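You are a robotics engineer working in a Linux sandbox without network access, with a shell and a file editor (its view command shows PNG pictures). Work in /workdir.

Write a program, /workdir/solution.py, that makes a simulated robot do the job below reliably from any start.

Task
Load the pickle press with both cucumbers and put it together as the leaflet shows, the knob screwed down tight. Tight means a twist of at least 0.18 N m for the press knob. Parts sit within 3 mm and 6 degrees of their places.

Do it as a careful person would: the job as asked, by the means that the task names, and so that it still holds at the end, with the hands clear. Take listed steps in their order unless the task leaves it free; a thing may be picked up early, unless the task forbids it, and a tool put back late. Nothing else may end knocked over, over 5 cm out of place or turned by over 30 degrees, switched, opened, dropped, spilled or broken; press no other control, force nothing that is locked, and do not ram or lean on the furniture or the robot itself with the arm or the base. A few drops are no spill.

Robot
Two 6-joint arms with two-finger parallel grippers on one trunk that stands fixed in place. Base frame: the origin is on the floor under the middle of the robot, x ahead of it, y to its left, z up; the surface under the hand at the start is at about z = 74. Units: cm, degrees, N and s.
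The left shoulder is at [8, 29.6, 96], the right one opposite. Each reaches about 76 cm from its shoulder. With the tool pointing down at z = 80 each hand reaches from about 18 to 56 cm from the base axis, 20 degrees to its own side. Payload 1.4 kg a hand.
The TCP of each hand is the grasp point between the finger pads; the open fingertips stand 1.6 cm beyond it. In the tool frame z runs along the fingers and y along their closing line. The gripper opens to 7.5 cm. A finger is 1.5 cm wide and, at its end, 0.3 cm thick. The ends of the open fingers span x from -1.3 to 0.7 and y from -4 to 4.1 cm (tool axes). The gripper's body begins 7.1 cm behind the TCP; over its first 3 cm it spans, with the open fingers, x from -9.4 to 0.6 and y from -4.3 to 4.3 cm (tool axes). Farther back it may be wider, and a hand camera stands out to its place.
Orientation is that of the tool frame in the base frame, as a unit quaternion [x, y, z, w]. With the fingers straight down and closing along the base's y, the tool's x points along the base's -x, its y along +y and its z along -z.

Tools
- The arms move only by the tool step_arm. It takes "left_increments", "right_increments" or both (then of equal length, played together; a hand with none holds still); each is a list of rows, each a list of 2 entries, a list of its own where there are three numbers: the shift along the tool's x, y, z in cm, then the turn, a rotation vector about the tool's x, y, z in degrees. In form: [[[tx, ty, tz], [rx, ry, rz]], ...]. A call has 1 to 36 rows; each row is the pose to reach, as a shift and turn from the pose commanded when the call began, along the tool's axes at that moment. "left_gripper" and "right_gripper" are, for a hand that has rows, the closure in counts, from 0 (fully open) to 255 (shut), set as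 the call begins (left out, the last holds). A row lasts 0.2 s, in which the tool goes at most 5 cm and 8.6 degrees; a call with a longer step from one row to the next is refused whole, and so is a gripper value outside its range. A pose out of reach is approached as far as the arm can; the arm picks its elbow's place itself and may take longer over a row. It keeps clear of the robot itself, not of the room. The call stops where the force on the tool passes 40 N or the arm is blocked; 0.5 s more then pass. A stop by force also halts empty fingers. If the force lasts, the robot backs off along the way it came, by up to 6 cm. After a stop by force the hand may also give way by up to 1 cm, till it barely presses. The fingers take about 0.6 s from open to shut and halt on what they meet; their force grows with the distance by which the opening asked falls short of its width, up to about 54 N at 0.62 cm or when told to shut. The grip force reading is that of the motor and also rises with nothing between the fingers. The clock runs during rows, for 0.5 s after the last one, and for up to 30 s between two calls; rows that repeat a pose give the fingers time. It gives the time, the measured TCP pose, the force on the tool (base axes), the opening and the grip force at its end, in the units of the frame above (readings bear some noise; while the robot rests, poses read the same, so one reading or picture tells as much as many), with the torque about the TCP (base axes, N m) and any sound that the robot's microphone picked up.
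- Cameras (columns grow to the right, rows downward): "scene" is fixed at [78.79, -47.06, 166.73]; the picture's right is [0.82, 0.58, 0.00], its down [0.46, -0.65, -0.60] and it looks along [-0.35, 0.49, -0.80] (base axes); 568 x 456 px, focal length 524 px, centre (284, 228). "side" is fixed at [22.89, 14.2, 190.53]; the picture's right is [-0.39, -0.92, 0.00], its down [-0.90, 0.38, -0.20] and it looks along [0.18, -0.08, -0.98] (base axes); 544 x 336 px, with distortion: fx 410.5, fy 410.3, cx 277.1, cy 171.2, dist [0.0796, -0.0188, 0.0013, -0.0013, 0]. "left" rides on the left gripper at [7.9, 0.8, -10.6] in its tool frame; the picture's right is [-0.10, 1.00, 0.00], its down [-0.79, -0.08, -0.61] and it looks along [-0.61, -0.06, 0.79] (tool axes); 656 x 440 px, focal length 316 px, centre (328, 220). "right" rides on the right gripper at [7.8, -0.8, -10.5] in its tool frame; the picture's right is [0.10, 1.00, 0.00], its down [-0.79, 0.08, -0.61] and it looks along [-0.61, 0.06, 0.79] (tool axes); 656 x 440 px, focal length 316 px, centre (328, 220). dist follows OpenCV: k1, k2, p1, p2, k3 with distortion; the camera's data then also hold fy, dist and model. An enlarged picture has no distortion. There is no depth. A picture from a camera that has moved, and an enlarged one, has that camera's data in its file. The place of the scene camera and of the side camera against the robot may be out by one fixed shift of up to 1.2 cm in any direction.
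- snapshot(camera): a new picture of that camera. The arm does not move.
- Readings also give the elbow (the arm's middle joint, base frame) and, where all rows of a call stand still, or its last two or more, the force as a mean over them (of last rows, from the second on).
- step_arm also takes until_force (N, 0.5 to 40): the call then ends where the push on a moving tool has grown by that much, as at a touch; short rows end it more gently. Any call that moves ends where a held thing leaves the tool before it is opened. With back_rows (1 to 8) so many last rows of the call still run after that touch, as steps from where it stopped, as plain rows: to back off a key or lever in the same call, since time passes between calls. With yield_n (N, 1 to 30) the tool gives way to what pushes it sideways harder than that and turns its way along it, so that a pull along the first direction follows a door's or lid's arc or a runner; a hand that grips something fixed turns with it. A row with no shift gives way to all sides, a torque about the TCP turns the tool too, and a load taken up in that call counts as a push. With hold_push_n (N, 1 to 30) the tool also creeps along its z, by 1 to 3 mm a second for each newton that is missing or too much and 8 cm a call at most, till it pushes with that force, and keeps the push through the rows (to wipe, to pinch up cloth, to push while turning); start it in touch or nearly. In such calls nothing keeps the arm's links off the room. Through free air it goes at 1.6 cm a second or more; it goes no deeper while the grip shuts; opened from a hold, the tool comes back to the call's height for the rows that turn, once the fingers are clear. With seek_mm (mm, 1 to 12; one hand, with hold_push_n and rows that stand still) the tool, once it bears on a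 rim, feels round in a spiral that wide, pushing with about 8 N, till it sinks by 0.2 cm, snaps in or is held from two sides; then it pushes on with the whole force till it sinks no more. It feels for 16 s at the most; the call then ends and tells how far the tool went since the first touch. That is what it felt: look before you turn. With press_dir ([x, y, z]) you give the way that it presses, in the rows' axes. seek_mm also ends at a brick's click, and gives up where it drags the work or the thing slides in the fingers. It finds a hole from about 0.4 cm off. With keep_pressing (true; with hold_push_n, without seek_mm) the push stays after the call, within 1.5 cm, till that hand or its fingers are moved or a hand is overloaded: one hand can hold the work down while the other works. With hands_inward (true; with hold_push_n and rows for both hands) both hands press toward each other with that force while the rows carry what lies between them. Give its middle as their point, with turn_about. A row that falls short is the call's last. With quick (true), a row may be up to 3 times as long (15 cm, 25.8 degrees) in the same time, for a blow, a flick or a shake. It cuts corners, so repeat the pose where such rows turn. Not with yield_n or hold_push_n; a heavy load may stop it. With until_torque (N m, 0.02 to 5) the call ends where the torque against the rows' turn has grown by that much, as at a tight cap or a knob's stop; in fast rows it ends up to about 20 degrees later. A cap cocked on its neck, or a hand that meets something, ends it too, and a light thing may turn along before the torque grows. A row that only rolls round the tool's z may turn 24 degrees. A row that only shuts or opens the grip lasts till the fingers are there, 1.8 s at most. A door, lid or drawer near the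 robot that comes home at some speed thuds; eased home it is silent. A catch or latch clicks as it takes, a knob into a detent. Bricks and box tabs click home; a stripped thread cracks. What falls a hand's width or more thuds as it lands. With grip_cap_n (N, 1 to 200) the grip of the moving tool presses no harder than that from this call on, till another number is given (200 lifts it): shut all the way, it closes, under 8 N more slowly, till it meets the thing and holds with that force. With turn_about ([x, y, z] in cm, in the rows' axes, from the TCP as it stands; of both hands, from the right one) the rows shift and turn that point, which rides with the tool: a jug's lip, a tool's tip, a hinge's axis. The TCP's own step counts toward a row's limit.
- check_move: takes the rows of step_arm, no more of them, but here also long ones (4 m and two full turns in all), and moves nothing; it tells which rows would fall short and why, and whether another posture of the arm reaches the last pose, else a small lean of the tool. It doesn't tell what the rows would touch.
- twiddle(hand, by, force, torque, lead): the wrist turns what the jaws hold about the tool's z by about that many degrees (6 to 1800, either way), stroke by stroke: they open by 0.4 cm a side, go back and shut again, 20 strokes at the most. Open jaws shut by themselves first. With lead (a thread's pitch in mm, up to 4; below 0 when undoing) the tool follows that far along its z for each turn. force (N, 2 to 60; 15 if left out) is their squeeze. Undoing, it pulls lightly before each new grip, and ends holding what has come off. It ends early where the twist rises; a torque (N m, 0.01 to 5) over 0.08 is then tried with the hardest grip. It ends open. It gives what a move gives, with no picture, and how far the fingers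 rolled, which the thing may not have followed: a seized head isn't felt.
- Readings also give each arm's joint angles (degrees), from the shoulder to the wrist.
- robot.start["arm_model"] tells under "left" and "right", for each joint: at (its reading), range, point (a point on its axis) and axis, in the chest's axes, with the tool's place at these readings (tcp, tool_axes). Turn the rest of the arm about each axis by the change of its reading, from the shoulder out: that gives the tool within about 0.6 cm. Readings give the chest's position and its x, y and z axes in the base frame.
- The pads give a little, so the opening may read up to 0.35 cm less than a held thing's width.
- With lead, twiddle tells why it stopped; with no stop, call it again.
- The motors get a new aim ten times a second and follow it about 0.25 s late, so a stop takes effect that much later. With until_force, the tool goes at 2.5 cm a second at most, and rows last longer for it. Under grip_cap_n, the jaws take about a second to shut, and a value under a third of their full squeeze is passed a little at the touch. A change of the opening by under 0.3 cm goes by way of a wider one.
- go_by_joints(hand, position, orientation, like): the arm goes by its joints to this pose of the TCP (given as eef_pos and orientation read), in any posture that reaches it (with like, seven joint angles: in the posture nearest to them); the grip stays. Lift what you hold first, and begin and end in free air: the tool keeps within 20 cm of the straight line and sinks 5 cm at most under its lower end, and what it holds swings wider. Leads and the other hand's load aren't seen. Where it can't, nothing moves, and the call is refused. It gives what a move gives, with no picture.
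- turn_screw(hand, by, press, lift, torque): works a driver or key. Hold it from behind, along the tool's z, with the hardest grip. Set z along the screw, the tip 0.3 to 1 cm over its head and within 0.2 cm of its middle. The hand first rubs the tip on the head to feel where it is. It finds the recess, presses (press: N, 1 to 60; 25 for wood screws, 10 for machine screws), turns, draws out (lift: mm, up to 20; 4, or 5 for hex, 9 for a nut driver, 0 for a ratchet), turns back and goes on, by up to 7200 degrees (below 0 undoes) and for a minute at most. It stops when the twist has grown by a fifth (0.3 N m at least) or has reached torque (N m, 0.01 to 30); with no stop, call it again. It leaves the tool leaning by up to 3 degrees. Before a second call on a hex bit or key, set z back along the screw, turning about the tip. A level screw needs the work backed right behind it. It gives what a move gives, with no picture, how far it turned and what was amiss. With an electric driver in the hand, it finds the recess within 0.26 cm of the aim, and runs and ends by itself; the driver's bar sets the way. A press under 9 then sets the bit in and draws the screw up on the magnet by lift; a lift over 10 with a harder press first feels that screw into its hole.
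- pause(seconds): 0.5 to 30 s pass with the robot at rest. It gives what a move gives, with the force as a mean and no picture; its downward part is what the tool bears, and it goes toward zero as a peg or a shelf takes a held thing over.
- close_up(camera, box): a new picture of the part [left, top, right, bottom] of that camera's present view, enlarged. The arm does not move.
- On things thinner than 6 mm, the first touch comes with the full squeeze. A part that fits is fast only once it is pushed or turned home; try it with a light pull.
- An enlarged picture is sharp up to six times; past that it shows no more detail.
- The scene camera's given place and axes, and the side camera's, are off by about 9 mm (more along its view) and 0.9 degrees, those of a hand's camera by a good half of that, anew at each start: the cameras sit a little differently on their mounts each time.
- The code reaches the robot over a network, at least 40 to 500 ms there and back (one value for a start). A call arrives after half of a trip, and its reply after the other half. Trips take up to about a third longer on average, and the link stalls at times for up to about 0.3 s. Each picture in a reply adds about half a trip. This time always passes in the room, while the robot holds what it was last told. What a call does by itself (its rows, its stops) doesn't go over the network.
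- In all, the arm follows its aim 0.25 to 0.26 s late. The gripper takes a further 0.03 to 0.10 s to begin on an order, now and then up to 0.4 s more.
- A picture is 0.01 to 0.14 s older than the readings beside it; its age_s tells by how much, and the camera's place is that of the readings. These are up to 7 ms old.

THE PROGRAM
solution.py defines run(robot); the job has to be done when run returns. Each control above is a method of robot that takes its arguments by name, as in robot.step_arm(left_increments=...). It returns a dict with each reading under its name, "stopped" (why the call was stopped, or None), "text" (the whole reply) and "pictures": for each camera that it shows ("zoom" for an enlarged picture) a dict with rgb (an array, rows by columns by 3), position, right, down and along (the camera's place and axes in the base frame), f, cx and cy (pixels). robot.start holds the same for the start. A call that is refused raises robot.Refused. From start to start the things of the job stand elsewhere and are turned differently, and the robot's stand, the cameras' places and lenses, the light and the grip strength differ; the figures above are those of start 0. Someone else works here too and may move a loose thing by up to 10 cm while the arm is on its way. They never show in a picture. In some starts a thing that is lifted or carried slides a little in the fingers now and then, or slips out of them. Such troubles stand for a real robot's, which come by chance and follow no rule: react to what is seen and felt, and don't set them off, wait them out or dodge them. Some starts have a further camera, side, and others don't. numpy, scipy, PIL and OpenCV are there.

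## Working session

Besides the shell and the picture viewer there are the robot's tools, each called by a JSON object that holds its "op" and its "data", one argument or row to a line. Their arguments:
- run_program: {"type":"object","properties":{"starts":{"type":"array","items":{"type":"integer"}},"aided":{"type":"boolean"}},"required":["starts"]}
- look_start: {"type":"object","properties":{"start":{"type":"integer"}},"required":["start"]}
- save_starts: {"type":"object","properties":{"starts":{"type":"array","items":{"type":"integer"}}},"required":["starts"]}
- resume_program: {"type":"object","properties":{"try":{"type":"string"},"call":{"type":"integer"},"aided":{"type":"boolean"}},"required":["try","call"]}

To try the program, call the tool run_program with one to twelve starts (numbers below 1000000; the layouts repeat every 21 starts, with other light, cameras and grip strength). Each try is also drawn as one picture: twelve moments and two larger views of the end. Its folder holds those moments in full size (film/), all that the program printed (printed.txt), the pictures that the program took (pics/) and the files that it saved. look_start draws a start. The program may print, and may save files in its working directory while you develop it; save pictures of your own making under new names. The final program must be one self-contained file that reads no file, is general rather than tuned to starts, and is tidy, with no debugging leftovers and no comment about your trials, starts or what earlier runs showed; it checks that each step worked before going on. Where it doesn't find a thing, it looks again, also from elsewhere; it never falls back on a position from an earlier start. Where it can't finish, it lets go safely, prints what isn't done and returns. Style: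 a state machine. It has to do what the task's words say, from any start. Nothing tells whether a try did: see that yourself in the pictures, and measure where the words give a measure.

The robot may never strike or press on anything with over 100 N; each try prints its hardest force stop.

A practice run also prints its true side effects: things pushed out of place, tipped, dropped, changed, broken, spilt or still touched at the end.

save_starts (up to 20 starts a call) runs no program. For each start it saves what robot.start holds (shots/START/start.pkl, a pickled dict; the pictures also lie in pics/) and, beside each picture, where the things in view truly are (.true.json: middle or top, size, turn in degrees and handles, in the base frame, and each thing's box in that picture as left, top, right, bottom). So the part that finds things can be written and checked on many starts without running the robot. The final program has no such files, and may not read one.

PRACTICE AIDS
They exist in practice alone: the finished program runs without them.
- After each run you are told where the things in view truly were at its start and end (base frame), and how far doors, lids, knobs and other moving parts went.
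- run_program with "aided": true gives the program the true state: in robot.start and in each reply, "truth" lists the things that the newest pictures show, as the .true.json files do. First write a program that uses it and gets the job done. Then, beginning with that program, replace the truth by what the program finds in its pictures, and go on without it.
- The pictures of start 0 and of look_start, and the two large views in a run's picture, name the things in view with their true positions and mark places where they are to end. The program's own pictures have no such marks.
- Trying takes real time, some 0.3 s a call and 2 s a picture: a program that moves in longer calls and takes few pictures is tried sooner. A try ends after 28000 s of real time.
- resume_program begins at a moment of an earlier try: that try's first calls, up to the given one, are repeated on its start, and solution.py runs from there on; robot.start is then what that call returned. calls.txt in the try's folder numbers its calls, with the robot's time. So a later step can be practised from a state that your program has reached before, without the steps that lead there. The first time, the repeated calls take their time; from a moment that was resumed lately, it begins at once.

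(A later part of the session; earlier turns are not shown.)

```bash
cd /workdir && cat src/d_fit.py src/e_arm.py src/f_calib.py
```

```text
# ---------------------------------------------------------------- fitting outlines to pictures

class Fit:
    """A pose found in pictures, with the share of the outline in view and the share of that which matched."""

    def __init__(self, frame, match=0.0, in_view=0.0, spread=None):
        self.frame, self.match, self.in_view = frame, match, in_view
        self.spread = np.full(6, np.inf) if spread is None else spread

    def merit(self):
        return self.match * np.sqrt(self.in_view)

    def good(self, match=0.6, in_view=0.45):
        return self.match >= match and self.in_view >= in_view


def projected_outline(view, outline, frame):
    """Points, channels, pixels and outward pixel normals of the samples that face the camera."""
    rows = outline(apply(inv(frame), view.eye))
    rows = rows[rows[:, 10] > 0]
    pixels = view.project(apply(frame, rows[:, :3]))
    along = unit(view.project(apply(frame, rows[:, :3] + 0.02 * rows[:, 3:6])) - pixels)
    outward = view.project(apply(frame, rows[:, :3] + 0.02 * rows[:, 6:9])) - pixels
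    normals = np.c_[-along[:, 1], along[:, 0]]
    normals *= np.where(np.sum(normals * outward, axis=1) < 0, -1, 1)[:, None]
    return rows[:, :3], rows[:, 9].astype(int), pixels, normals


def find_edges(view, outline, frame, reach):
    """Search across the outline, up to reach pixels each way, for the edge that each sample stands for."""
    points, channels, pixels, normals = projected_outline(view, outline, frame)
    offsets = np.arange(-np.ceil(reach) - 1, np.ceil(reach) + 2)
    along = np.c_[-normals[:, 1], normals[:, 0]]
    grid = (pixels[:, None, None] + offsets[None, :, None, None] * normals[:, None, None]
            + np.array([-2.0, 0, 2.0])[None, None, :, None] * along[:, None, None])
    response = np.zeros((len(points), len(offsets)))
    for channel in np.unique(channels):
        pick = channels == channel
        image, at, across = view.channels[channel], grid[pick], normals[pick, None, None]
        if channel == RIDGE:
            width = max(2.0, 0.25 * view.scale(frame[:3, 3]))
            sides = [sample(image, at + sign * width * across).mean(axis=2) for sign in (-1, 1)]
            response[pick] = sample(image, at).mean(axis=2) - 0.5 * (np.maximum(*sides) + np.mean(sides, axis=0))
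        else:
            response[pick] = (sample(image, at - 1.2 * across) - sample(image, at + 1.2 * across)).mean(axis=2)
    response[channels == EITHER] = np.abs(response[channels == EITHER])
    middle = response[:, 1:-1]
    peaks = (middle >= response[:, :-2]) & (middle > response[:, 2:])
    best = np.argmax(middle * peaks * np.exp(-0.7 * (offsets[1:-1] / reach) ** 2), axis=1)
    index = np.arange(len(points))
    before, peak, after = (response[index, best + k] for k in range(3))
    shift = offsets[best + 1] + np.clip(0.5 * (after - before) / np.maximum(2 * peak - before - after, 1e-6), -1, 1)
    targets = pixels + shift[:, None] * normals
    in_view = view.shows(pixels)
    found = in_view & view.shows(targets) & peaks[index, best] & (peak > 0.025)
    return points[found], targets[found], normals[found], np.minimum(peak[found] / 0.08, 1.0), in_view


def slack_of(outline):
    """How far (cm) the edges may seem off: a cucumber's glossy rim mirrors what is behind it."""
    return 0.08 if outline(np.ones(3))[0, 9] == GREEN else 0.005


def solve_pose(matches, frame, prior, sigma, slack):
    """Robust least squares on matches (view, points, pixels, normals, weights, tolerance in pixels).

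    All edges of a view may lie too far in or out together, by about slack cm.
    """
    stiffness = np.diag(1 / np.asarray(sigma, float) ** 2)
    for _ in range(4):
        hessian, gradient = stiffness.copy(), stiffness @ difference(prior, frame)
        for view, points, targets, normals, weights, tolerance in matches:
            world = apply(frame, points)
            local = (world - view.eye) @ view.frame[:3, :3]
            depth = np.maximum(local[:, 2:], 0.5)
            slope = np.c_[normals, -np.sum(normals * local[:, :2] / depth, axis=1)] * view.f / depth
            slope = slope @ view.frame[:3, :3].T
            jacobian = np.c_[slope, np.radians(np.cross(world - frame[:3, 3], slope))]
            residual = np.sum((targets - view.project(world)) * normals, axis=1)
            bias = 0.0
            for _ in range(2):
                weight = weights / tolerance ** 2 / (1 + ((residual - bias) / tolerance) ** 2) ** 2
                total = weight.sum() + 1 / (slack * view.scale(frame[:3, 3])) ** 2
                bias = weight @ residual / total
            common = weight @ jacobian
            hessian += jacobian.T @ (jacobian * weight[:, None]) - np.outer(common, common) / total
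            gradient += jacobian.T @ ((residual - bias) * weight)
        frame = nudged(frame, np.linalg.solve(hessian, gradient))
    return frame, np.sqrt(np.diag(np.linalg.inv(hessian)))


def refine(views, outline, guess, sigma, reach=0.6):
    """Pull the outline onto the edges within reach (cm) of it; sigma is how well the guess is known."""
    frame, spread = guess, None
    for share in (1.0, 0.8, 0.55, 0.35, 0.2, 0.1, 0.0):
        matches = []
        for view in views:
            scale = view.scale(frame[:3, 3])
            pixels = float(np.clip(max(share * reach, 0.055 + slack_of(outline)) * scale, 2.5, 60))
            matches.append((view, *find_edges(view, outline, frame, pixels)[:4], 0.5 * pixels))
        frame, spread = solve_pose(matches, frame, guess, np.asarray(sigma) * (1 + 2 * share), slack_of(outline))
    return judged(views, outline, frame, spread)


def judged(views, outline, frame, spread=None):
    """How well the outline at this pose lies on edges."""
    matched = seen = total = 0
    for view in views:
        tolerance = max(1.2, (0.045 + slack_of(outline)) * view.scale(frame[:3, 3]))
        points, targets, _, weights, in_view = find_edges(view, outline, frame, 3 * tolerance)
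        close = np.linalg.norm(targets - view.project(apply(frame, points)), axis=1) < tolerance
        matched, seen, total = matched + np.sqrt(weights[close]).sum(), seen + in_view.sum(), total + len(in_view)
    return Fit(frame, matched / max(seen, 1), seen / max(total, 1), spread)


def sweep(view, outline, guess, span, step, turns):
    """Try the outline on a level grid round the guess and at each turn; gives the best score and pose."""
    gap = max(1.5, 0.8 * step * view.scale(guess[:3, 3]))
    ticks = np.arange(-np.ceil(span / step), np.ceil(span / step) + 1) * step
    shifts = np.array([[x, y, 0] for x in ticks for y in ticks])
    soft, best = {}, (-np.inf, guess)
    for turn in turns:
        frame = nudged(guess, np.array([0, 0, 0, 0, 0, turn]))
        points, channels, _, normals = (part[::2] for part in projected_outline(view, outline, frame))
        pixels = view.project(apply(frame, points)[:, None] + shifts[None])
        gain = np.zeros(pixels.shape[:2])
        for channel in np.unique(channels):
            if channel not in soft:
                soft[channel] = cv2.GaussianBlur(view.channels[channel], (0, 0), 0.3 * gap)
            pick = channels == channel
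            inner, outer = (sample(soft[channel], pixels[pick] + sign * gap * normals[pick, None]) for sign in (-1, 1))
            gain[pick] = 2 * sample(soft[channel], pixels[pick]) - inner - outer if channel == RIDGE else inner - outer
        gain[channels == EITHER] = np.abs(gain[channels == EITHER])
        shown = view.shows(pixels)
        scores = np.sum(np.tanh(gain / 0.2) * shown, axis=0) / (0.6 * shown.sum(axis=0) + 0.4 * len(points))
        if scores.max() > best[0]:
            best = (float(scores.max()), shifted(frame, shifts[scores.argmax()]))
    return best


# ---------------------------------------------------------------- the arms

JOINTS = [0, 1, 3, 4, 5, 6]
FULL_OPENING = 7.5
MAX_ROWS = 36
STIFFNESS = np.array([80.0, 80.0, 80.0, 10.0, 10.0, 10.0])    # N m to the radian
LEAST_TURN = np.array([0.08, 0.08, 0.25, 0.08, 0.08, 0.08])    # the elbow jumps when it breaks loose
BEAM_TOP = np.array([4.5, 0.0, 86.5])    # the middle of the top of the beam that carries the arms
BEAM_HALF_SIZE = np.array([12.5, 41.0])
FINGERS_DOWN = np.diag([-1.0, 1.0, -1.0])

# What may set the true tool apart from the readings, as mean and spread: joint offsets, sag
# under the arm's weight, backlash, the seat of the arm's base and that of the tool.
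ERROR_MEAN = np.r_[np.zeros(6), 0, 0.03, 0.06, 0.2, 0, 0, -0.12, 0, 0, -0.03, -0.08, -0.03, np.zeros(12)]
ERROR_SIGMA = np.r_[0.6, 0.9, 0.9, 2.4, 1.8, 1.8, 0.01, 0.06, 0.1, 0.15, 0.1, 0.01, np.full(6, 0.05),
                    0.6, 0.5, 0.6, 0.4, 0.9, 0.01, 0.08, 0.08, 0.08, 0.3, 0.3, 0.3]


class Trouble(Exception):
    """A step did not go as it should."""


class Dropped(Trouble):
    """The held thing has left the fingers."""


def angle_about(axis, start, end):
    start, end = (v - axis * (axis @ v) for v in (start, end))
    return np.degrees(np.arctan2(np.linalg.det([axis, start, end]), start @ end))


def tool_axes(heading, tilt):
    """Fingers that close level and point down, swung forward by tilt toward the heading."""
    return rot_z(heading) @ rot([0, -tilt, 0]) @ FINGERS_DOWN


class Chain:
    """Kinematics of one arm: a base turn, three parallel pitches, a wrist swing and a roll."""

    def __init__(self, start, side):
        model = start["arm_model"][side]
        chest = pose(start["chest position"], np.array(start["chest axes"]).T)
        self.home = np.array(model["at"])[JOINTS]
        self.limits = np.array(model["range"])[JOINTS]
        self.points = apply(chest, np.array(model["point"])[JOINTS])
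        self.axes = unit(np.array(model["axis"])[JOINTS] @ chest[:3, :3].T)
        self.tool = pose(apply(chest, model["tcp"]), rot(rotvec(chest[:3, :3] @ np.array(model["tool_axes"]).T)))
        self.base = self.points[0]
        self.wrist = self.points[5] + self.axes[5] * (self.axes[5] @ (self.points[4] - self.points[5]))

    def links(self, joints):
        """Tool pose, and the joints' axes and points."""
        frame, axes, points = np.eye(4), [], []
        for axis, point, angle in zip(self.axes, self.points, joints - self.home):
            axes.append(frame[:3, :3] @ axis)
            points.append(apply(frame, point))
            turn = rot(axis * angle)
            frame = frame @ pose(point - turn @ point, turn)
        return frame @ self.tool, np.array(axes), np.array(points)

    def forward(self, joints):
        return self.links(joints)[0]

    def inverse(self, frame):
        """Joint angles for a tool pose; one that is too far off comes out with the elbow past its stop."""
        turn, pitch, _, _, swing, roll = self.axes
        _, shoulder, elbow, hand, _, _ = self.points
        motion = frame @ inv(self.tool)
        wrist = apply(motion, self.wrist)
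        d1 = angle_about(turn, self.wrist - self.base, wrist - self.base)
        back = rot(-d1 * turn)
        rest, wrist = back @ motion[:3, :3], self.base + back @ (wrist - self.base)
        sideways = np.arcsin(np.clip(pitch @ rest @ roll, -1, 1)) - np.arcsin(pitch @ roll)
        d5 = np.degrees(sideways) * np.sign(np.linalg.det([pitch, swing, roll]))
        swung = rot(d5 * swing)
        total = angle_about(pitch, swung @ roll, rest @ roll)
        pitched = rot(total * pitch)
        d6 = angle_about(roll, swing, (pitched @ swung).T @ rest @ swing)
        upper, lower = elbow - shoulder, hand - elbow
        reach = wrist - pitched @ (self.wrist - hand) - shoulder
        cosine = (reach @ reach - upper @ upper - lower @ lower) / (2 * norm(upper) * norm(lower))
        d3 = np.degrees(np.arccos(np.clip(cosine, -1, 1))) - angle_about(pitch, upper, lower)
        d2 = angle_about(pitch, upper + rot(d3 * pitch) @ lower, reach)
        joints = wrap(self.home + [d1, d2, d3, total - d2 - d3, d5, d6])
        joints[2] -= 100 * max(cosine - 1, 0)
        return joints

    def room(self, joints):
        """Degrees to the nearest joint stop, stretched elbow or shoulder folded back onto the trunk."""
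        return min(np.min(joints - self.limits[:, 0]), np.min(self.limits[:, 1] - joints),
                   0.5 * (joints[2] - 20), joints[1] + 25)


class Arm:
    """One arm with its gripper and camera.  Poses going in and out are true ones, not readings."""

    def __init__(self, link, side):
        self.link, self.side = link, side
        self.sign = 1 if side == "left" else -1
        self.chain = Chain(link.start, side)
        self.errors = ERROR_MEAN.copy()
        self.joints = self.chain.home
        self.play = np.zeros(6)
        self.read(link.start)
        self.command, self.command_known = self.chain.forward(self.joints), True
        self.friction = np.array([0.25, 1.2, 0.7, 0.6, 0.62, 0.62])
        self.droop = np.zeros(6)
        self.heading = np.zeros(6)
        self.given_mount = inv(self.chain.tool) @ camera_frame(link.start["pictures"][side])
        self.mount = self.given_mount
        self.holding = False

    def read(self, reply):
        """Take in a reply; the finely read tool position sharpens the coarsely read joint angles."""
        joints = np.array(reply[self.side + "_joint angles"])[JOINTS]
        frame, axes, points = self.chain.links(joints)
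        jacobian = np.radians(np.cross(axes, frame[:3, 3] - points)).T
        miss = reply[self.side + "_eef_pos"] - frame[:3, 3]
        self.note_joints(joints + jacobian.T @ np.linalg.solve(jacobian @ jacobian.T + 0.05 * np.eye(3), miss))
        self.opening = reply[self.side + "_gripper_width"]
        self.torque = np.array(reply[self.side + "_torque"])

    def note_joints(self, joints):
        self.play = np.clip(self.play + (joints - self.joints) / 0.15, -1, 1)
        self.joints = joints

    def model(self, joints, play, about=None):
        """True tool pose at these readings; with a point, also how its pose changes with each error."""
        frame, axes, points = self.chain.links(joints)
        masses = [(1.2, apply(frame, [-4, 0, -13]), 6), (1.6, 0.25 * points[2] + 0.75 * points[3], 3),
                  (1.4, 0.5 * (points[1] + points[2]), 2)]
        load = sum(0.098 * mass * np.sum(np.cross(UP, at - points) * axes, axis=1) * (np.arange(6) < carried_by)
                   for mass, at, carried_by in masses)
        offset, sag, backlash, base, tool = self.errors.reshape(5, 6)
        seat = pose(self.chain.base)
        frame = (nudged(seat, base) @ inv(seat) @ self.chain.forward(joints + offset + sag * load + backlash * play)
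                 @ nudged(np.eye(4), tool))
        if about is None:
            return frame

        def turns(directions, centres):
            return np.c_[np.radians(np.cross(directions, about - centres)), directions]

        by_joint, own = turns(axes, points), frame[:3, :3].T
        return frame, np.vstack([by_joint, by_joint * load[:, None], by_joint * play[:, None],
                                 np.eye(3, 6), turns(np.eye(3), self.chain.base),
                                 own @ np.eye(3, 6), turns(own, frame[:3, 3])]).T

    @property
    def frame(self):
        return self.model(self.joints, self.play)

    def joints_for(self, frame, play=None, rounds=3):
        aim = frame
        for _ in range(rounds):
            joints = self.chain.inverse(aim)
            truly = self.model(joints, self.play if play is None else play)
            aim = frame @ inv(truly) @ self.chain.forward(joints)
        return self.chain.inverse(aim)

    def reach_to(self, point):
        return norm((point - self.chain.base)[:2])

    def follow(self, path, rest=2, free=True, push=None, **options):
        """Run through joint angles, a row each, leading every joint by its friction.

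        In free air, what is still missing at the end corrects the friction and droop.  A push gives
        for each row a further lead of the joints, with which the tool bears on something.
        """
        aims, anchor, play, last = [], self.joints.copy(), self.play, self.joints
        for index, joints in enumerate(path):
            ahead = path[min(index + 1, len(path) - 1)] - anchor
            step = np.where(np.abs(joints - anchor) > LEAST_TURN, joints - anchor, ahead)
            moving = np.abs(step) > LEAST_TURN
            self.heading = np.where(moving, np.sign(step), self.heading)
            anchor = np.where(moving, joints, anchor)
            play, last = np.clip(play + (joints - last) / 0.15, -1, 1), joints
            aim = joints + self.heading * self.friction + self.droop + (0 if push is None else push[index])
            aims.append(np.clip(aim, self.chain.limits[:, 0] + 0.3, self.chain.limits[:, 1] - 0.3))
        travelled = np.ptp(np.vstack([self.joints, *path]), axis=0)
        was = self.joints
        self.send([self.chain.forward(aim) for aim in aims + aims[-1:] * rest], **options)
        note_move(self, was, path, aims, free)
        if free:
            self.play = play
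            miss = np.clip(path[-1] - self.joints, -0.7, 0.7) * (travelled > 0.5)
            self.friction = np.clip(self.friction + 0.2 * miss * self.heading, 0.1, [0.7, 2.0, 1.4, 1.2, 1.1, 1.1])
            self.droop = np.clip(self.droop + 0.25 * miss, -0.6, 0.6)

    def rows(self, frames):
        steps = [inv(self.command) @ frame for frame in frames]
        return {self.side + "_increments": [[step[:3, 3].tolist(), rotvec(step[:3, :3]).tolist()] for step in steps]}

    def can_follow(self, path):
        """Whether the path keeps clear of the robot itself."""
        frames = [self.chain.forward(joints) for joints in path[::-(len(path) // 12 + 1)][::-1]]
        return "fall short" not in self.link.call("check_move", **self.rows(frames))["text"]

    def send(self, frames, **options):
        rows = []
        for last, frame in zip([self.command] + frames, frames):
            step = difference(frame, last)
            count = int(max(norm(step[:3]) / 4.5, norm(step[3:]) / 8)) + 1
            rows += [nudged(last, step * (k + 1) / count) for k in range(count)]
        for first in range(0, len(rows), MAX_ROWS):
            batch = rows[first:first + MAX_ROWS]
            reply = self.link.call("step_arm", **self.rows(batch), **options)
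            self.command = batch[-1]
            if reply["stopped"] or "out of reach" in reply["text"]:
                note("STOP", reply["stopped"], [l for l in reply["text"].split("\n") if "out of reach" in l])
                self.command_known = False
                self.regain_command()
                self.check_hold(reply)
                raise Trouble(f"the {self.side} arm stopped short ({reply['stopped'] or 'out of reach'})")
            self.check_hold(reply)

    def check_hold(self, reply):
        if self.holding and (self.opening < 0.25 or "left the tool" in (reply["stopped"] or "")):
            self.holding = False
            raise Dropped(f"it slipped out of the {self.side} hand")

    def regain_command(self):
        """After a stop it is unknown what pose the arm is commanded to; make it the one in which it stands."""
        self.link.call("pause", seconds=0.5)
        self.command, self.heading = self.chain.forward(self.joints), np.zeros(6)
        with suppress(Trouble):
            reply = self.link.call("go_by_joints", hand=self.side, position=self.command[:3, 3].tolist(),
                                   orientation=Rotation.from_matrix(self.command[:3, :3]).as_quat().tolist(),
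                                   like=np.insert(self.joints, 2, 0).tolist())
            self.command_known = not reply["stopped"]
        note("  regained", self.command_known)

    def swing_path(self, start, goal):
        """Rows along a straight run in joint space, eased at both ends."""
        probes = [self.chain.forward(start + share * (goal - start)) for share in np.linspace(0, 1, 7)]
        steps = np.array([difference(b, a) for a, b in zip(probes, probes[1:])])
        rows = 6 * max(np.linalg.norm(steps[:, :3], axis=1).max() / 3.2,
                       np.linalg.norm(steps[:, 3:], axis=1).max() / 6.0, np.abs(goal - start).max() / 48)
        ticks = np.arange(int(np.ceil(rows)) + 3) + 0.3
        speed = np.minimum(np.minimum(ticks, ticks[::-1]) / 2, 1)
        return [start + share * (goal - start) for share in np.cumsum(speed) / speed.sum()]

    def line_path(self, start, goal, speed):
        step = difference(goal, start)
        count = max(2, int(np.ceil(max(norm(step[:3]) / (0.2 * speed), norm(step[3:]) / 3.0))))
        path = [self.joints_for(nudged(start, step * (k + 1) / count)) for k in range(count)]
        if min(self.chain.room(joints) for joints in path) < -2:
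            raise Trouble(f"the {self.side} arm cannot reach that far")
        return path

    def line_to(self, goal, speed=5.0, **options):
        self.follow(self.line_path(self.frame, goal, speed), **options)

    def home_in(self, start, goal, speed=2.0, last=1.2):
        """Go along a line, halting shortly before its end to make up for what the joints lag by then."""
        step = difference(start, goal)
        halt = nudged(goal, step * last / norm(step[:3]))
        path = self.line_path(start, halt, speed)
        self.follow(path, rest=1, free=False)
        lag = np.clip(path[-1] - self.joints, -0.8, 0.8)
        path = self.line_path(halt, goal, speed)
        lag *= (path[-1] - self.joints) * self.heading > LEAST_TURN
        self.follow(path, free=False, push=[lag] * len(path))

    def bearing_down(self, joints, force):
        """The lead of the joints with which the tool presses straight down with that force."""
        frame, axes, points = self.chain.links(joints)
        return np.degrees(-0.01 * force * np.cross(axes, frame[:3, 3] - points)[:, 2] / STIFFNESS)

    def shoulder_step(self, joints, rise):
        """The turn of the shoulder alone that makes the tool rise that much."""
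        frame, axes, points = self.chain.links(joints)
        return np.eye(6)[1] * np.degrees(rise / np.cross(axes[1], frame[:3, 3] - points[1])[2])

    def poised(self, goal, height):
        """The pose at that height from which a dip leads to the goal."""
        joints = self.joints_for(goal)
        return self.model(joints + self.shoulder_step(joints, height), self.play)

    def trim(self, goal, point, tolerance=0.04, tries=8):
        """Aim by the wrist alone, so that a dip of the shoulder will bring a point of the tool to its goal.

        The joints stick and slip, so each try takes a run-up, and only with the joints that are still off.
        """
        for remaining in range(tries, -1, -1):
            place = apply(self.frame, point)
            frame, change = self.model(self.joints, self.play, place)
            miss = np.r_[apply(goal, point) - place, difference(goal, frame)[5]]
            step = np.zeros(6)
            step[3:] = np.linalg.solve(change[np.ix_([0, 1, 2, 5], [1, 3, 4, 5])], miss)[1:]
            note("   trim", miss.round(2), step[3:].round(2))
            step *= np.abs(step) * [0, 0, 0, 0.31, 0.31, 0.16] > tolerance
            self.heading = np.zeros(6)
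            if not step.any() or not remaining:
                return
            if np.abs(step).max() > 5:
                raise Trouble(f"the {self.side} hand is held off its way")
            joints, run_up = self.joints + step, np.sign(step) * np.maximum(np.abs(step), 0.6)
            self.follow([joints - share * run_up for share in (1, 1, 0.7, 0.4, 0.2, 0)], rest=1)

    def dip(self, depth):
        """Lower the tool by the shoulder alone, which keeps the other joints stuck where they were trimmed."""
        step = self.shoulder_step(self.joints, -depth)
        self.follow([self.joints + share * step for share in np.linspace(0, 1, 7)[1:]], free=False)

    def relax(self):
        """Command the arm to where it stands, so that it pushes on nothing."""
        self.heading = np.zeros(6)
        self.follow([self.joints], rest=0, free=False)

    def set_opening(self, opening, rows=3, **options):
        closure = int(np.clip(round(255 * (1 - opening / FULL_OPENING)), 0, 255))
        self.holding = False
        self.send([self.command] * rows, **{self.side + "_gripper": closure}, **options)

    def squeeze(self, force):
        self.set_opening(0.0, rows=7, grip_cap_n=force)

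    def bodies(self):
        """Corners of the convex pieces of the hand and the arm."""
        frame, points = self.frame, self.chain.links(self.joints)[2]
        limb = box_corners((-3.5, -3.5, -3.5), (3.5, 3.5, 3.5))
        return ([apply(frame, piece) for piece in hand_pieces(self.opening)]
                + [np.vstack([points[k] + limb, points[k + 1] + limb]) for k in (1, 2, 3)])


def hand_pieces(opening):
    """Corners of the hand's convex pieces in the tool frame: two for each finger, their rail, wrist and camera."""
    finger = np.array([(0.8, -0.05, 1.5), (0.8, 0.3, 1.5), (-0.8, -0.05, 1.2), (-0.8, 0.3, 1.2),
                       (0.8, 0, -1.4), (0.8, 0.8, -1.4), (-2.9, 0, -1.4), (-2.9, 0.8, -1.4),
                       (0.8, 2.4, -5.3), (0.6, 2.6, -6.5), (0.6, 0, -6.5), (-7.0, 0, -6.5), (-9.4, 0.5, -5.5),
                       (-9.4, 2.5, -5.5)]) + [0, opening / 2, 0]
    camera = np.array([(-1, 0.5, -11.7), (-1, 0.5, -13), (8.9, 2.1, -9.9), (10.2, 2.1, -11.8), (8.4, 2.1, -13.3)])
    return [piece * [1, sign, 1] for sign in (-1, 1) for piece in (finger[:8], finger[4:])] + [
        box_corners((-9.4, -4.5, -10.5), (0.6, 4.5, -6.5)), box_corners((-7.8, -3.3, -24), (-1.2, 3.3, -10)),
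        np.vstack([camera, camera * [1, -1, 1]])]


def box_corners(low, high):
    return np.array(np.meshgrid(*zip(low, high)), float).reshape(3, -1).T


def camera_frame(picture):
    return pose(picture["position"], rot(rotvec(np.array([picture[k] for k in ("right", "down", "along")]).T)))


class Link:
    """The robot's controls; keeps the arms' readings fresh."""

    def __init__(self, robot):
        self.robot, self.start = robot, robot.start
        self.arms = {side: Arm(self, side) for side in ("left", "right")}

    def call(self, control, **arguments):
        count_call()
        try:
            reply = getattr(self.robot, control)(**arguments)
        except self.robot.Refused as refusal:
            raise Trouble(f"{control} was refused: {refusal}") from None
        keep_truth(reply)
        if "left_eef_pos" in reply:
            for arm in self.arms.values():
                arm.read(reply)
        return reply


# ---------------------------------------------------------------- calibrating the arms

class Calibration:
    """Finds the arms' errors: seen from any posture, a resting part has to come out level and in one place."""

    def __init__(self, arms):
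        self.arms = list(arms)
        self.marks = []
        self.sightings = []

    def new_mark(self, frame, height):
        """Enter a part that rests level at a known height; gives its number."""
        rest = levelled(frame)
        rest[2, 3] = height
        self.marks.append([rest, rest.copy()])
        return len(self.marks) - 1

    def count(self, arm):
        return sum(sighting[1] is arm for sighting in self.sightings)

    def add(self, mark, arm, posture, in_tool, spread):
        far = max(1.0, norm(in_tool[:3, 3] - arm.mount[:3, 3]) / 22)
        sigma = np.hypot(np.array([0.06, 0.06, 0.06, 0.2, 0.2, 0.25]) * far, 2 * spread)
        self.sightings.append((mark, arm, *posture, in_tool, sigma))
        for leniency in (30.0, 8.0, 3.0, 3.0):
            self.improve(leniency)

    def improve(self, leniency):
        count = len(ERROR_MEAN)
        size = 2 * count + 6 * len(self.marks)
        rows = [np.eye(2 * count, size) / np.tile(ERROR_SIGMA, 2)[:, None]]
        misses = [(ERROR_MEAN - arm.errors) / ERROR_SIGMA for arm in self.arms]

        def enter(block, miss, sigma):
            weight = 1 / (sigma * np.sqrt(1 + np.mean((miss / sigma) ** 2) / leniency ** 2))
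            rows.append(block * weight[:, None])
            misses.append(miss * weight)

        for mark, (rest, frame) in enumerate(self.marks):
            enter(np.eye(6, size, 2 * count + 6 * mark), difference(rest, frame),
                  np.array([30, 30, 0.04, 0.1, 0.1, 90]))
        for mark, arm, joints, play, in_tool, sigma in self.sightings:
            frame = self.marks[mark][1]
            tool, change = arm.model(joints, play, frame[:3, 3])
            block = -np.eye(6, size, 2 * count + 6 * mark)
            first = count * self.arms.index(arm)
            block[:, first:first + count] = change
            enter(block, difference(frame, tool @ in_tool), sigma)
        matrix = np.vstack(rows)
        step = np.linalg.solve(matrix.T @ matrix, matrix.T @ np.concatenate(misses))
        for arm, part in zip(self.arms, step[:2 * count].reshape(2, -1)):
            arm.errors += part
        for entry, part in zip(self.marks, step[2 * count:].reshape(-1, 6)):
            entry[1] = nudged(entry[1], part)
```

```bash
cd /workdir && cat src/g_parts.py src/h_eyes.py
```

```text
# ---------------------------------------------------------------- the parts, and searching for them

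class Part:
    """A thing of the job: what it looks like, how it is gripped, and where it was last seen."""

    def __init__(self, name, outline, half_size, faces, period, colour, colour_spread, grip, seat, foot=0.0,
                 middle=0.0, rests=()):
        self.name, self.own_outline = name, outline
        self.half_size = np.array(half_size, float)
        self.faces = faces                  # heights at which all of its footprint shows its colour
        self.period = period                # the turn after which it looks the same; 0 if round
        self.colour, self.colour_spread = np.array(colour), np.array(colour_spread)
        self.width, self.grip_height, self.force = grip
        self.seat = pose(seat)              # its place in the tub's frame
        self.foot = foot                    # height of its origin over what it rests on
        self.middle = middle * UP           # where it is gripped when it has toppled
        self.rests = rests                  # the leans at which it may come to rest, if it can topple
        self.frame = None
        self.mark = None
        self.fallen = False                 # whether it may lie any way up
        self.handled = False
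        self.fitted = False
        self.in_tub = self.on_post = self.at_seat = False
        self.refuted = []                   # places where it was looked for in vain
        self.mishaps = self.misfits = self.staged = 0
        self.entry = 7.95 if name == "lid" else 10.0
        self.least_score = dict(tub=0.08, sleeve=0.08, knob=0.42, plate=0.28, lid=0.2).get(name, 0.15)

    def outline(self, eye):
        return self.own_outline(eye)

    def points(self, frame=None):
        return apply(self.frame if frame is None else frame, self.outline(np.array([20.0, 15.0, 30.0]))[:, :3])

    def laid(self, place, axes):
        """The pose with these axes in which the part stands on a place, with its middle over it."""
        frame = pose(rotation=axes) @ pose(-self.middle)
        return shifted(frame, place - self.points(frame)[:, 2].min() * UP)

    def turns(self, step, span=180.0):
        """Turns about the vertical that are worth telling apart, the smallest first."""
        turns = np.arange(-90, 90, step)
        return sorted((t for t in turns if abs(t) <= span and -self.period / 2 <= t < self.period / 2), key=abs) or [0]


class Tub(Part):
    """The tub, together with all that has been put into it."""

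    def __init__(self):
        super().__init__("tub", None, (9.5, 6.75), [0.3, 5.7], 180, (-0.15, -0.19, -0.1), (0.06, 0.07, 0.2),
                         (1.2, 7.6, 40), (0, 0, 0))
        self.contents = {}

    def rim(self):
        corner = circle(1.1, 24)[0]
        sides = [rectangle(D["tub_l"] - inset, D["tub_w"] - inset, 1.0)[0] for inset in (0, D["tub_t"])]
        corners = corner + np.sign(corner) * [D["tub_l"] - 1.3, D["tub_w"] - 1.3, 0]
        return apply(self.frame, np.vstack([corners] + sides) + D["tub_h"] * UP)

    def post(self):
        return apply(self.frame, np.vstack([circle(D["post_r"], 10)[0] + z * UP for z in (7, 8, 9, D["post_h"])]))

    def hides(self, part, eye):
        """The share of a part outside it that the tub keeps from the eye."""
        inward = inv(self.frame)
        return covered(apply(inward, part.points()), apply(inward, eye), D["tub_h"], self.half_size).mean()

    def outline(self, eye):
        inside = self.contents

        def of(name, beyond):
            seat = inside[name].seat
            rows = inside[name].outline(apply(inv(seat), eye))
            rows[:, :9] = (rows[:, :9].reshape(-1, 3) @ seat[:3, :3].T).reshape(-1, 9)
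            rows[:, :3] += seat[:3, 3]
            return rows[np.linalg.norm(rows[:, :2], axis=1) > beyond]

        if "knob" in inside:
            return of("lid", 3.0)
        if "lid" in inside:
            return np.vstack([of("lid", 3.0), post_outline(eye, 8.8, PALE)])
        if "sleeve" in inside:
            return np.vstack([wall_outline(eye), of("sleeve", 1.0)])
        if "plate" in inside:
            return np.vstack([wall_outline(eye), post_outline(eye, 6.0)])
        return np.vstack([wall_outline(eye), post_outline(eye, 4.0)]) if inside else tub_outline(eye)


def make_parts():
    white, white_spread = (-0.1, -0.09, 0.2), (0.06, 0.07, 0.25)
    cucumbers = [Part(name, cucumber_outline, (7.8, 1.3), [0.3], 180, (0.2, -0.66, -0.73), (0.15, 0.3, 0.4),
                      (2.6, 0.3, 22), (0, y, 1.7), foot=1.3)
                 for name, y in (("first cucumber", 3.2), ("second cucumber", -3.2))]
    return [Tub(), *cucumbers,
            Part("plate", plate_outline, (8.7, 5.95), [0.4], 180, white, white_spread, (2.6, 1.9, 40), (0, 0, 2.93)),
            Part("sleeve", sleeve_outline, (1.2, 1.2), [1.6], 0, (-0.27, -0.95, -0.05), (0.12, 0.22, 0.4),
                 (2.4, 2.0, 30), (0, 0, 5.73), middle=1.4, rests=(0, 90)),
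            Part("lid", lid_outline, (9.7, 6.95), [0.8], 180, (-1.2, -0.32, 0.05), (0.25, 0.2, 0.4),
                 (4.0, 1.95, 45), (0, 0, 5.35)),
            Part("knob", knob_outline, (2.3, 2.3), [3.0], 60, white, white_spread, (5.0, 2.3, 40), (0, 0, 8.53),
                 middle=2.45, rests=(0, 55, 90, 180))]


MAP_STEP = 0.4
MAP_CELLS = np.stack(np.meshgrid(np.arange(14, 82, MAP_STEP), np.arange(-62, 74, MAP_STEP), indexing="ij"), axis=-1)


def likeness(view, z, colour, spread):
    """A map of the table, as seen at the height z: how like the colour each cell is, and which cells show."""
    pixels = view.project(np.dstack([MAP_CELLS, np.full(MAP_CELLS.shape[:2], z)]))
    shown = view.shows(pixels)
    r, g, b = (np.log(sample(plane, pixels) + 0.03) for plane in view.planes)
    distance = (np.dstack([g - r, b - g, np.maximum(r, g)]) - colour) / spread
    return (np.exp(-0.5 * np.sum(distance ** 2, axis=2)) * shown).astype(np.float32), shown


def colour_spots(view, part, count=5):
    """Patches of the part's colour, size and shape in the picture, as (how clear, pose)."""
    z = TABLE_Z + 0.2 + part.foot
    alike, shown = np.min([likeness(view, z + face, part.colour, part.colour_spread) for face in part.faces], axis=0)
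    extent = np.ceil((norm(part.half_size) + 3) / MAP_STEP)
    offsets = np.moveaxis(np.mgrid[-extent:extent + 1, -extent:extent + 1], 0, -1) * MAP_STEP
    turns = part.turns(10) if part.period == 180 else [0]
    responses = []
    for turn in turns:
        beyond = np.max(np.abs(offsets @ rot_z(turn)[:2, :2]) - part.half_size, axis=2)
        inner, outer = beyond < 0, (beyond > 0.8) & (beyond < 2.2)
        responses.append(cv2.filter2D(alike, -1, inner / inner.sum() - outer / outer.sum())
                         / (0.4 + 0.6 * cv2.filter2D(shown, -1, inner / inner.sum())))
    response, best_turn = np.max(responses, axis=0), np.argmax(responses, axis=0)
    spots = []
    while len(spots) < count and response.max() > 0.15:
        cell = np.unravel_index(response.argmax(), response.shape)
        spot = pose([*MAP_CELLS[cell], z], rot_z(turns[best_turn[cell]]))
        spots.append((response[cell], spot))
        local = (MAP_CELLS - MAP_CELLS[cell]) @ spot[:2, :2]
        response[np.all(np.abs(local) < part.half_size + 1.0, axis=2)] = 0
    return spots


def fit_near(view, part, guess, sigma, span=1.2, turn=6.0):
    """Fit a part that lies within about span cm and turn degrees of the guess."""
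    if part.fallen:
        return fit_fallen(view, part, guess)
    turns = part.turns(10) if part.period < 180 else part.turns(3, turn)
    _, frame = sweep(view, part.outline, guess, span, max(0.2, span / 6), turns)
    frame = refine([view], part.outline, frame, sigma, 0.4 + 0.6 * sigma[2]).frame
    frame = nudged(guess, difference(frame, guess) * [1, 1, sigma[2] > 0.2, 0, 0, 1]) if sigma[2] < 0.5 else frame
    fits = [refine([view], part.outline, start, sigma, 0.3 + 0.2 * sigma[2]) for start in (frame, guess)]
    return fits[0] if fits[0].merit() > 1.05 * fits[1].merit() else fits[1]


def fit_fallen(view, part, guess):
    """Fit a part that lies any way up on the table, near the guess."""
    place, fits = np.r_[apply(guess, part.middle)[:2], TABLE_Z + TRAY_FLOOR / 2], []
    for lean, spin in product(part.rests, part.turns(30)):
        turns = range(0, 360 if part.period else 180, 20) if lean % 180 else (0,)
        starts = [part.laid(place, rot_z(turn) @ rot([lean, 0, 0]) @ rot_z(spin)) for turn in turns]
        _, start = max((sweep(view, part.outline, start, 2.4, 0.3, [0]) for start in starts), key=lambda entry: entry[0])
        fit = refine([view], part.outline, start, [1, 1, 0.2, 4, 4, 10], 0.5)
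        afloat = abs(part.points(fit.frame)[:, 2].min() - place[2])
        fits.append((fit.merit() - 0.25 * max(afloat - 0.5, 0), fit))
    return max(fits, key=lambda entry: entry[0])[1]


def search(view, part, sigma):
    """Fits of the part anywhere on the table, as (score, fit)."""
    found = []
    for clearness, spot in colour_spots(view, part):
        fit = fit_near(view, part, spot, sigma, 2.4 if part.period == 180 else 1.2, 12.0)
        contrast, _ = sweep(view, part.outline, fit.frame, 0, 0.25, [0])
        if fit.good():
            found.append((clearness * contrast * fit.match * fit.in_view, fit))
    return sorted(found, key=lambda entry: -entry[0])


# ---------------------------------------------------------------- looking

RESTING = np.array([1.0, 1.0, 0.25, 0.5, 0.5, 5.0])
ON_TABLE = np.array([1.0, 1.0, 0.1, 0.3, 0.3, 5.0])
ANYHOW = np.array([2.0, 2.0, 2.0, 4.0, 4.0, 6.0])
IN_HAND = np.array([0.3, 0.3, 0.3, 1.5, 1.5, 3.0])
FINGER_GAUGE = np.array([-0.09, 0.0, 0.12])


class Eyes:
    """Takes pictures, finds the parts in them, and lets each sighting better the arms' calibration."""

    def __init__(self, link):
        self.link, self.arms = link, link.arms
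        self.calibration = Calibration(self.arms.values())
        self.gains, self.shifts = {}, {}

    def view_of(self, camera, picture, gain=None):
        own = self.arms.get(camera)
        frame = shifted(camera_frame(picture), self.shifts.get(camera, 0))
        if own:
            own.note_joints(own.chain.inverse(frame @ inv(own.given_mount)))
            frame = own.frame @ own.mount
        view = View(picture, frame, gain)
        view.camera, view.posture = camera, own and (own.joints, own.play)
        self.gains[camera] = view.gain
        for arm in self.arms.values():
            for body in arm.bodies()[:5 if arm is own else None]:
                view.hide(body, 0.08 if arm is own else 0.3)
        view.hide(rectangle(*BEAM_HALF_SIZE)[0] + BEAM_TOP)
        note_view(view)
        return view

    def refresh(self, view):
        """Bring a hand camera's view up to the newest calibration."""
        if view.posture:
            arm = self.arms[view.camera]
            view.frame = arm.model(*view.posture) @ arm.mount

    def align(self, view, parts):
        """Shift a fixed camera's view so that it agrees with the hand cameras about the wide parts."""
        shifts = []
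        for part in parts:
            found = search(view, part, 1.6 * RESTING) if part.mark is not None else []
            if found and found[0][0] > part.least_score:
                shifts.append((self.calibration.marks[part.mark][1] - found[0][1].frame)[:3, 3])
        shifts = [shift for shift in shifts if norm(shift) < 10]
        if shifts:
            self.shifts[view.camera] = self.shifts.get(view.camera, 0) + np.median(shifts, axis=0)
            view.frame = shifted(view.frame, np.median(shifts, axis=0))

    def snapshot(self, camera):
        return self.view_of(camera, self.link.call("snapshot", camera=camera)["pictures"][camera])

    def close_up(self, arm, points, margin):
        """An enlarged picture from the arm's camera of these points and margin cm around them."""
        lens = self.link.start["pictures"][arm.side]
        size = np.array(lens["rgb"].shape[1::-1])
        local = apply(inv(arm.frame @ arm.mount), points)
        depth = np.maximum(local[:, 2:], 2.0)
        pixels = local[:, :2] / depth * lens["f"] + [lens["cx"], lens["cy"]]
        pad = margin * lens["f"] / depth
        low, high = np.clip((pixels - pad).min(axis=0), 0, size), np.clip((pixels + pad).max(axis=0), 0, size)
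        half = size * max(np.max((high - low) / size), 0.22) / 2
        middle = np.clip((low + high) / 2, half, size - half)
        box = np.r_[middle - half, middle + half].round().astype(int).tolist()
        picture = self.link.call("close_up", camera=arm.side, box=box)["pictures"]["zoom"]
        return self.view_of(arm.side, picture, self.gains[arm.side])

    def find_mount(self, arm):
        """Find how the camera sits on the hand from where it sees the fingers."""
        picture = self.link.call("snapshot", camera=arm.side)["pictures"][arm.side]
        gain = self.view_of(arm.side, picture).gain
        views = [View(shot, arm.given_mount, gain) for shot in (picture, self.link.start["pictures"][arm.side])]
        rows = finger_outline(arm.opening)
        rows[:, :3] += FINGER_GAUGE
        _, guess = max((sweep(views[0], lambda eye: rows, pose([0, 0, z]), 1.2, 0.15, [0]) for z in (-0.8, 0, 0.8)),
                       key=lambda entry: entry[0])
        fit = refine(views, lambda eye: rows, guess, [0.6, 0.6, 0.6, 0.4, 0.4, 0.4], 0.4)
        note_fit("fingers", views[0], lambda eye: rows, fit)
        if fit.good(0.4):
            arm.mount = inv(fit.frame) @ arm.given_mount

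    def survey(self, arm, parts):
        """A picture of the table from the arm's camera; the wide parts in it calibrate the arm.

        As long as nothing is known of the arm, its wrist may be pitched by several degrees either way.
        """
        if arm.mount is arm.given_mount:
            self.find_mount(arm)
        view = self.snapshot(arm.side)
        parts = [part for part in parts[::-1] if part.half_size[1] > 5]

        def spot(part, pitch):
            arm.errors[3] = pitch
            self.refresh(view)
            return next(iter(search(view, part, ANYHOW)), (0, None))

        if not self.calibration.count(arm):
            scores = {pitch: sum(spot(part, pitch)[0] for part in parts) for pitch in (0, -4, 4)}
            arm.errors[3] = max(scores, key=scores.get)
        for part in parts:
            score, fit = spot(part, arm.errors[3])
            if score > part.least_score:
                close = self.close_up(arm, part.points(fit.frame), 1.5)
                fit = refine([close], part.outline, fit.frame, ANYHOW, 0.3)
                note_fit(part.name, close, part.outline, fit)
                self.learn(close, part, fit.frame)
        return view

    def learn(self, view, part, frame):
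        """Enter a hand camera's sighting of a wide, resting part into the calibration."""
        arm = self.arms[view.camera]
        fit = refine([view], part.outline, frame, ANYHOW / 2, 0.15)
        if not fit.good(0.65, 0.6):
            return
        if part.mark is None:
            on_tray = part.name != "tub" and not part.handled
            part.mark = self.calibration.new_mark(fit.frame, TABLE_Z + TRAY_FLOOR * on_tray)
        note("   learn", view.camera, part.name, difference(fit.frame, self.calibration.marks[part.mark][1]).round(2), fit.spread.round(2))
        self.calibration.add(part.mark, arm, view.posture, arm.mount @ inv(view.frame) @ fit.frame, fit.spread)
        self.refresh(view)

    def sight(self, arm, part, cover=None, others=(), study=False):
        """Find a resting part from where the arm stands, also if it has been shifted; tells whether it was found.

        cover gives the points of a held thing that is in the way, others the places of look-alikes.
        """
        sigma = ON_TABLE if part.name == "tub" or part.foot else RESTING
        guess = part.frame
        for again in (False, True):
            view = self.close_up(arm, part.points(guess), 3.5 if part.fallen else 1.8)
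            if cover is not None:
                view.hide(cover, 0.15)
            fit = fit_near(view, part, guess, sigma)
            if fit.match < 0.75 and not part.fallen:
                fit = max(fit, fit_near(view, part, guess, 2 * RESTING, 3.0, 12.0), key=Fit.merit)
            note_fit(part.name, view, part.outline, fit)
            step = difference(fit.frame, part.frame)
            if fit.good(0.6, 0.35) or (norm(step[:2]) < 0.6 and fit.match > 0.6 and fit.merit() > 0.27):
                if norm(step[:2]) > 0.6 or abs(step[5]) > 1.5:
                    part.mark, part.handled = None, True
                in_camera = inv(view.frame) @ fit.frame
                if study or part.mark is not None:
                    self.learn(view, part, fit.frame)
                part.frame, part.fallen = levelled(view.frame @ in_camera), False
                note("  sight", part.name, fs(part.frame), "truth", tr(part.name.split()[-1]))
                return True
            if again:
                break
            view = self.snapshot(arm.side)
            if cover is not None:
                view.hide(cover, 0.15)
            guess = find_shifted(view, part, sigma, others)
            if guess is None:
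                break
        return False

    def in_hand(self, arm, part, held):
        """The held part's pose in the tool frame, as its hand's camera shows it; None if it doesn't."""
        guess = arm.frame @ held
        view = self.close_up(arm, part.points(guess), 1.0)
        rough = refine([view], part.outline, guess, IN_HAND, 0.5)
        if rough.match < 0.75:
            slides = [arm.frame @ pose(PAD + out * UP, rot([0, pitch, 0])) @ pose(-PAD) @ held @ pose(rotation=rot_z(turn))
                      for out, pitch, turn in product((0, 0.7), (0, -8, 8, -18, 18), part.turns(10, 10))]
            fits = [refine([view], part.outline, start, 2 * IN_HAND, 0.6) for start in slides]
            rough = max([rough] + [fit for fit in fits if fit.good(rough.match + 0.15, 0.15)], key=lambda fit: fit.match)
        along = unit(rough.frame[:3, 3] - view.eye)
        starts = [guess] + [shifted(rough.frame, depth * along) for depth in (0, -0.3, 0.3)]
        fit = max((refine([view], part.outline, start, IN_HAND, 0.15) for start in starts), key=lambda fit: fit.match)
        note_fit("held " + part.name, view, part.outline, fit)
        note("  in hand", difference(fit.frame, guess).round(2), "truth", tr(part.name.split()[-1]))
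        if fit.good(0.6, 0.15):
            return arm.mount @ inv(view.frame) @ fit.frame
        return held if refine([view], colourless(part.outline), guess, IN_HAND, 0.3).good(0.65, 0.15) else None


def find_shifted(view, part, sigma, others=()):
    """Where a part has got to within a hand's width of its last place; None if the view doesn't show it."""
    fits = [fit for score, fit in search(view, part, sigma) if score > part.least_score]
    if part.name == "tub":
        _, guess = sweep(view, part.outline, part.frame, 11, 0.5, part.turns(5, 30))
        fits.append(fit_near(view, part, guess, sigma))
    fits = [fit for fit in fits if fit.good(0.6, 0.35) and norm((fit.frame - part.frame)[:2, 3]) < 16
            and all(norm((fit.frame - other)[:2, 3]) > 2 for other in others)]
    if not fits:
        return None
    frame = max(fits, key=Fit.merit).frame
    turn = wrap(yaw_of(frame) - yaw_of(part.frame), part.period or 1e-3)
    return frame if part.fallen else pose(frame[:3, 3], rot_z(yaw_of(part.frame) + turn))


def likely_places(views, part):
    """Places at which the views show the part, the best attested first."""
    groups = []
    for view in sorted(views, key=lambda view: not view.posture):
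        for score, fit in search(view, part, RESTING * (1 if view.posture else 1.6)):
            if score > part.least_score:
                reach = 2.0 if view.posture else 2.6
                group = next((g for g in groups if norm((g[1] - fit.frame)[:2, 3]) < reach), None)
                if group is None:
                    groups.append([score, levelled(fit.frame)])
                else:
                    group[0] += score
    note("  places", part.name, [(round(g[0], 2), fs(g[1])) for g in sorted(groups, key=lambda g: -g[0])], tr(part.name.split()[-1]))
    return [frame for _, frame in sorted(groups, key=lambda group: -group[0])]


def bare_table(views):
    """A map of the cells that most of the views show as bare table."""
    votes, count = 0, 0
    for view in views:
        alike, shown = likeness(view, TABLE_Z, (-0.27, -0.38, -0.15), (0.075, 0.11, 0.45))
        weight = shown * (1.0 if view.posture else 0.4)
        votes, count = votes + weight * (alike > 0.3), count + weight
    return cv2.medianBlur((votes > 0.45 * count).astype(np.uint8), 5) > 0
```

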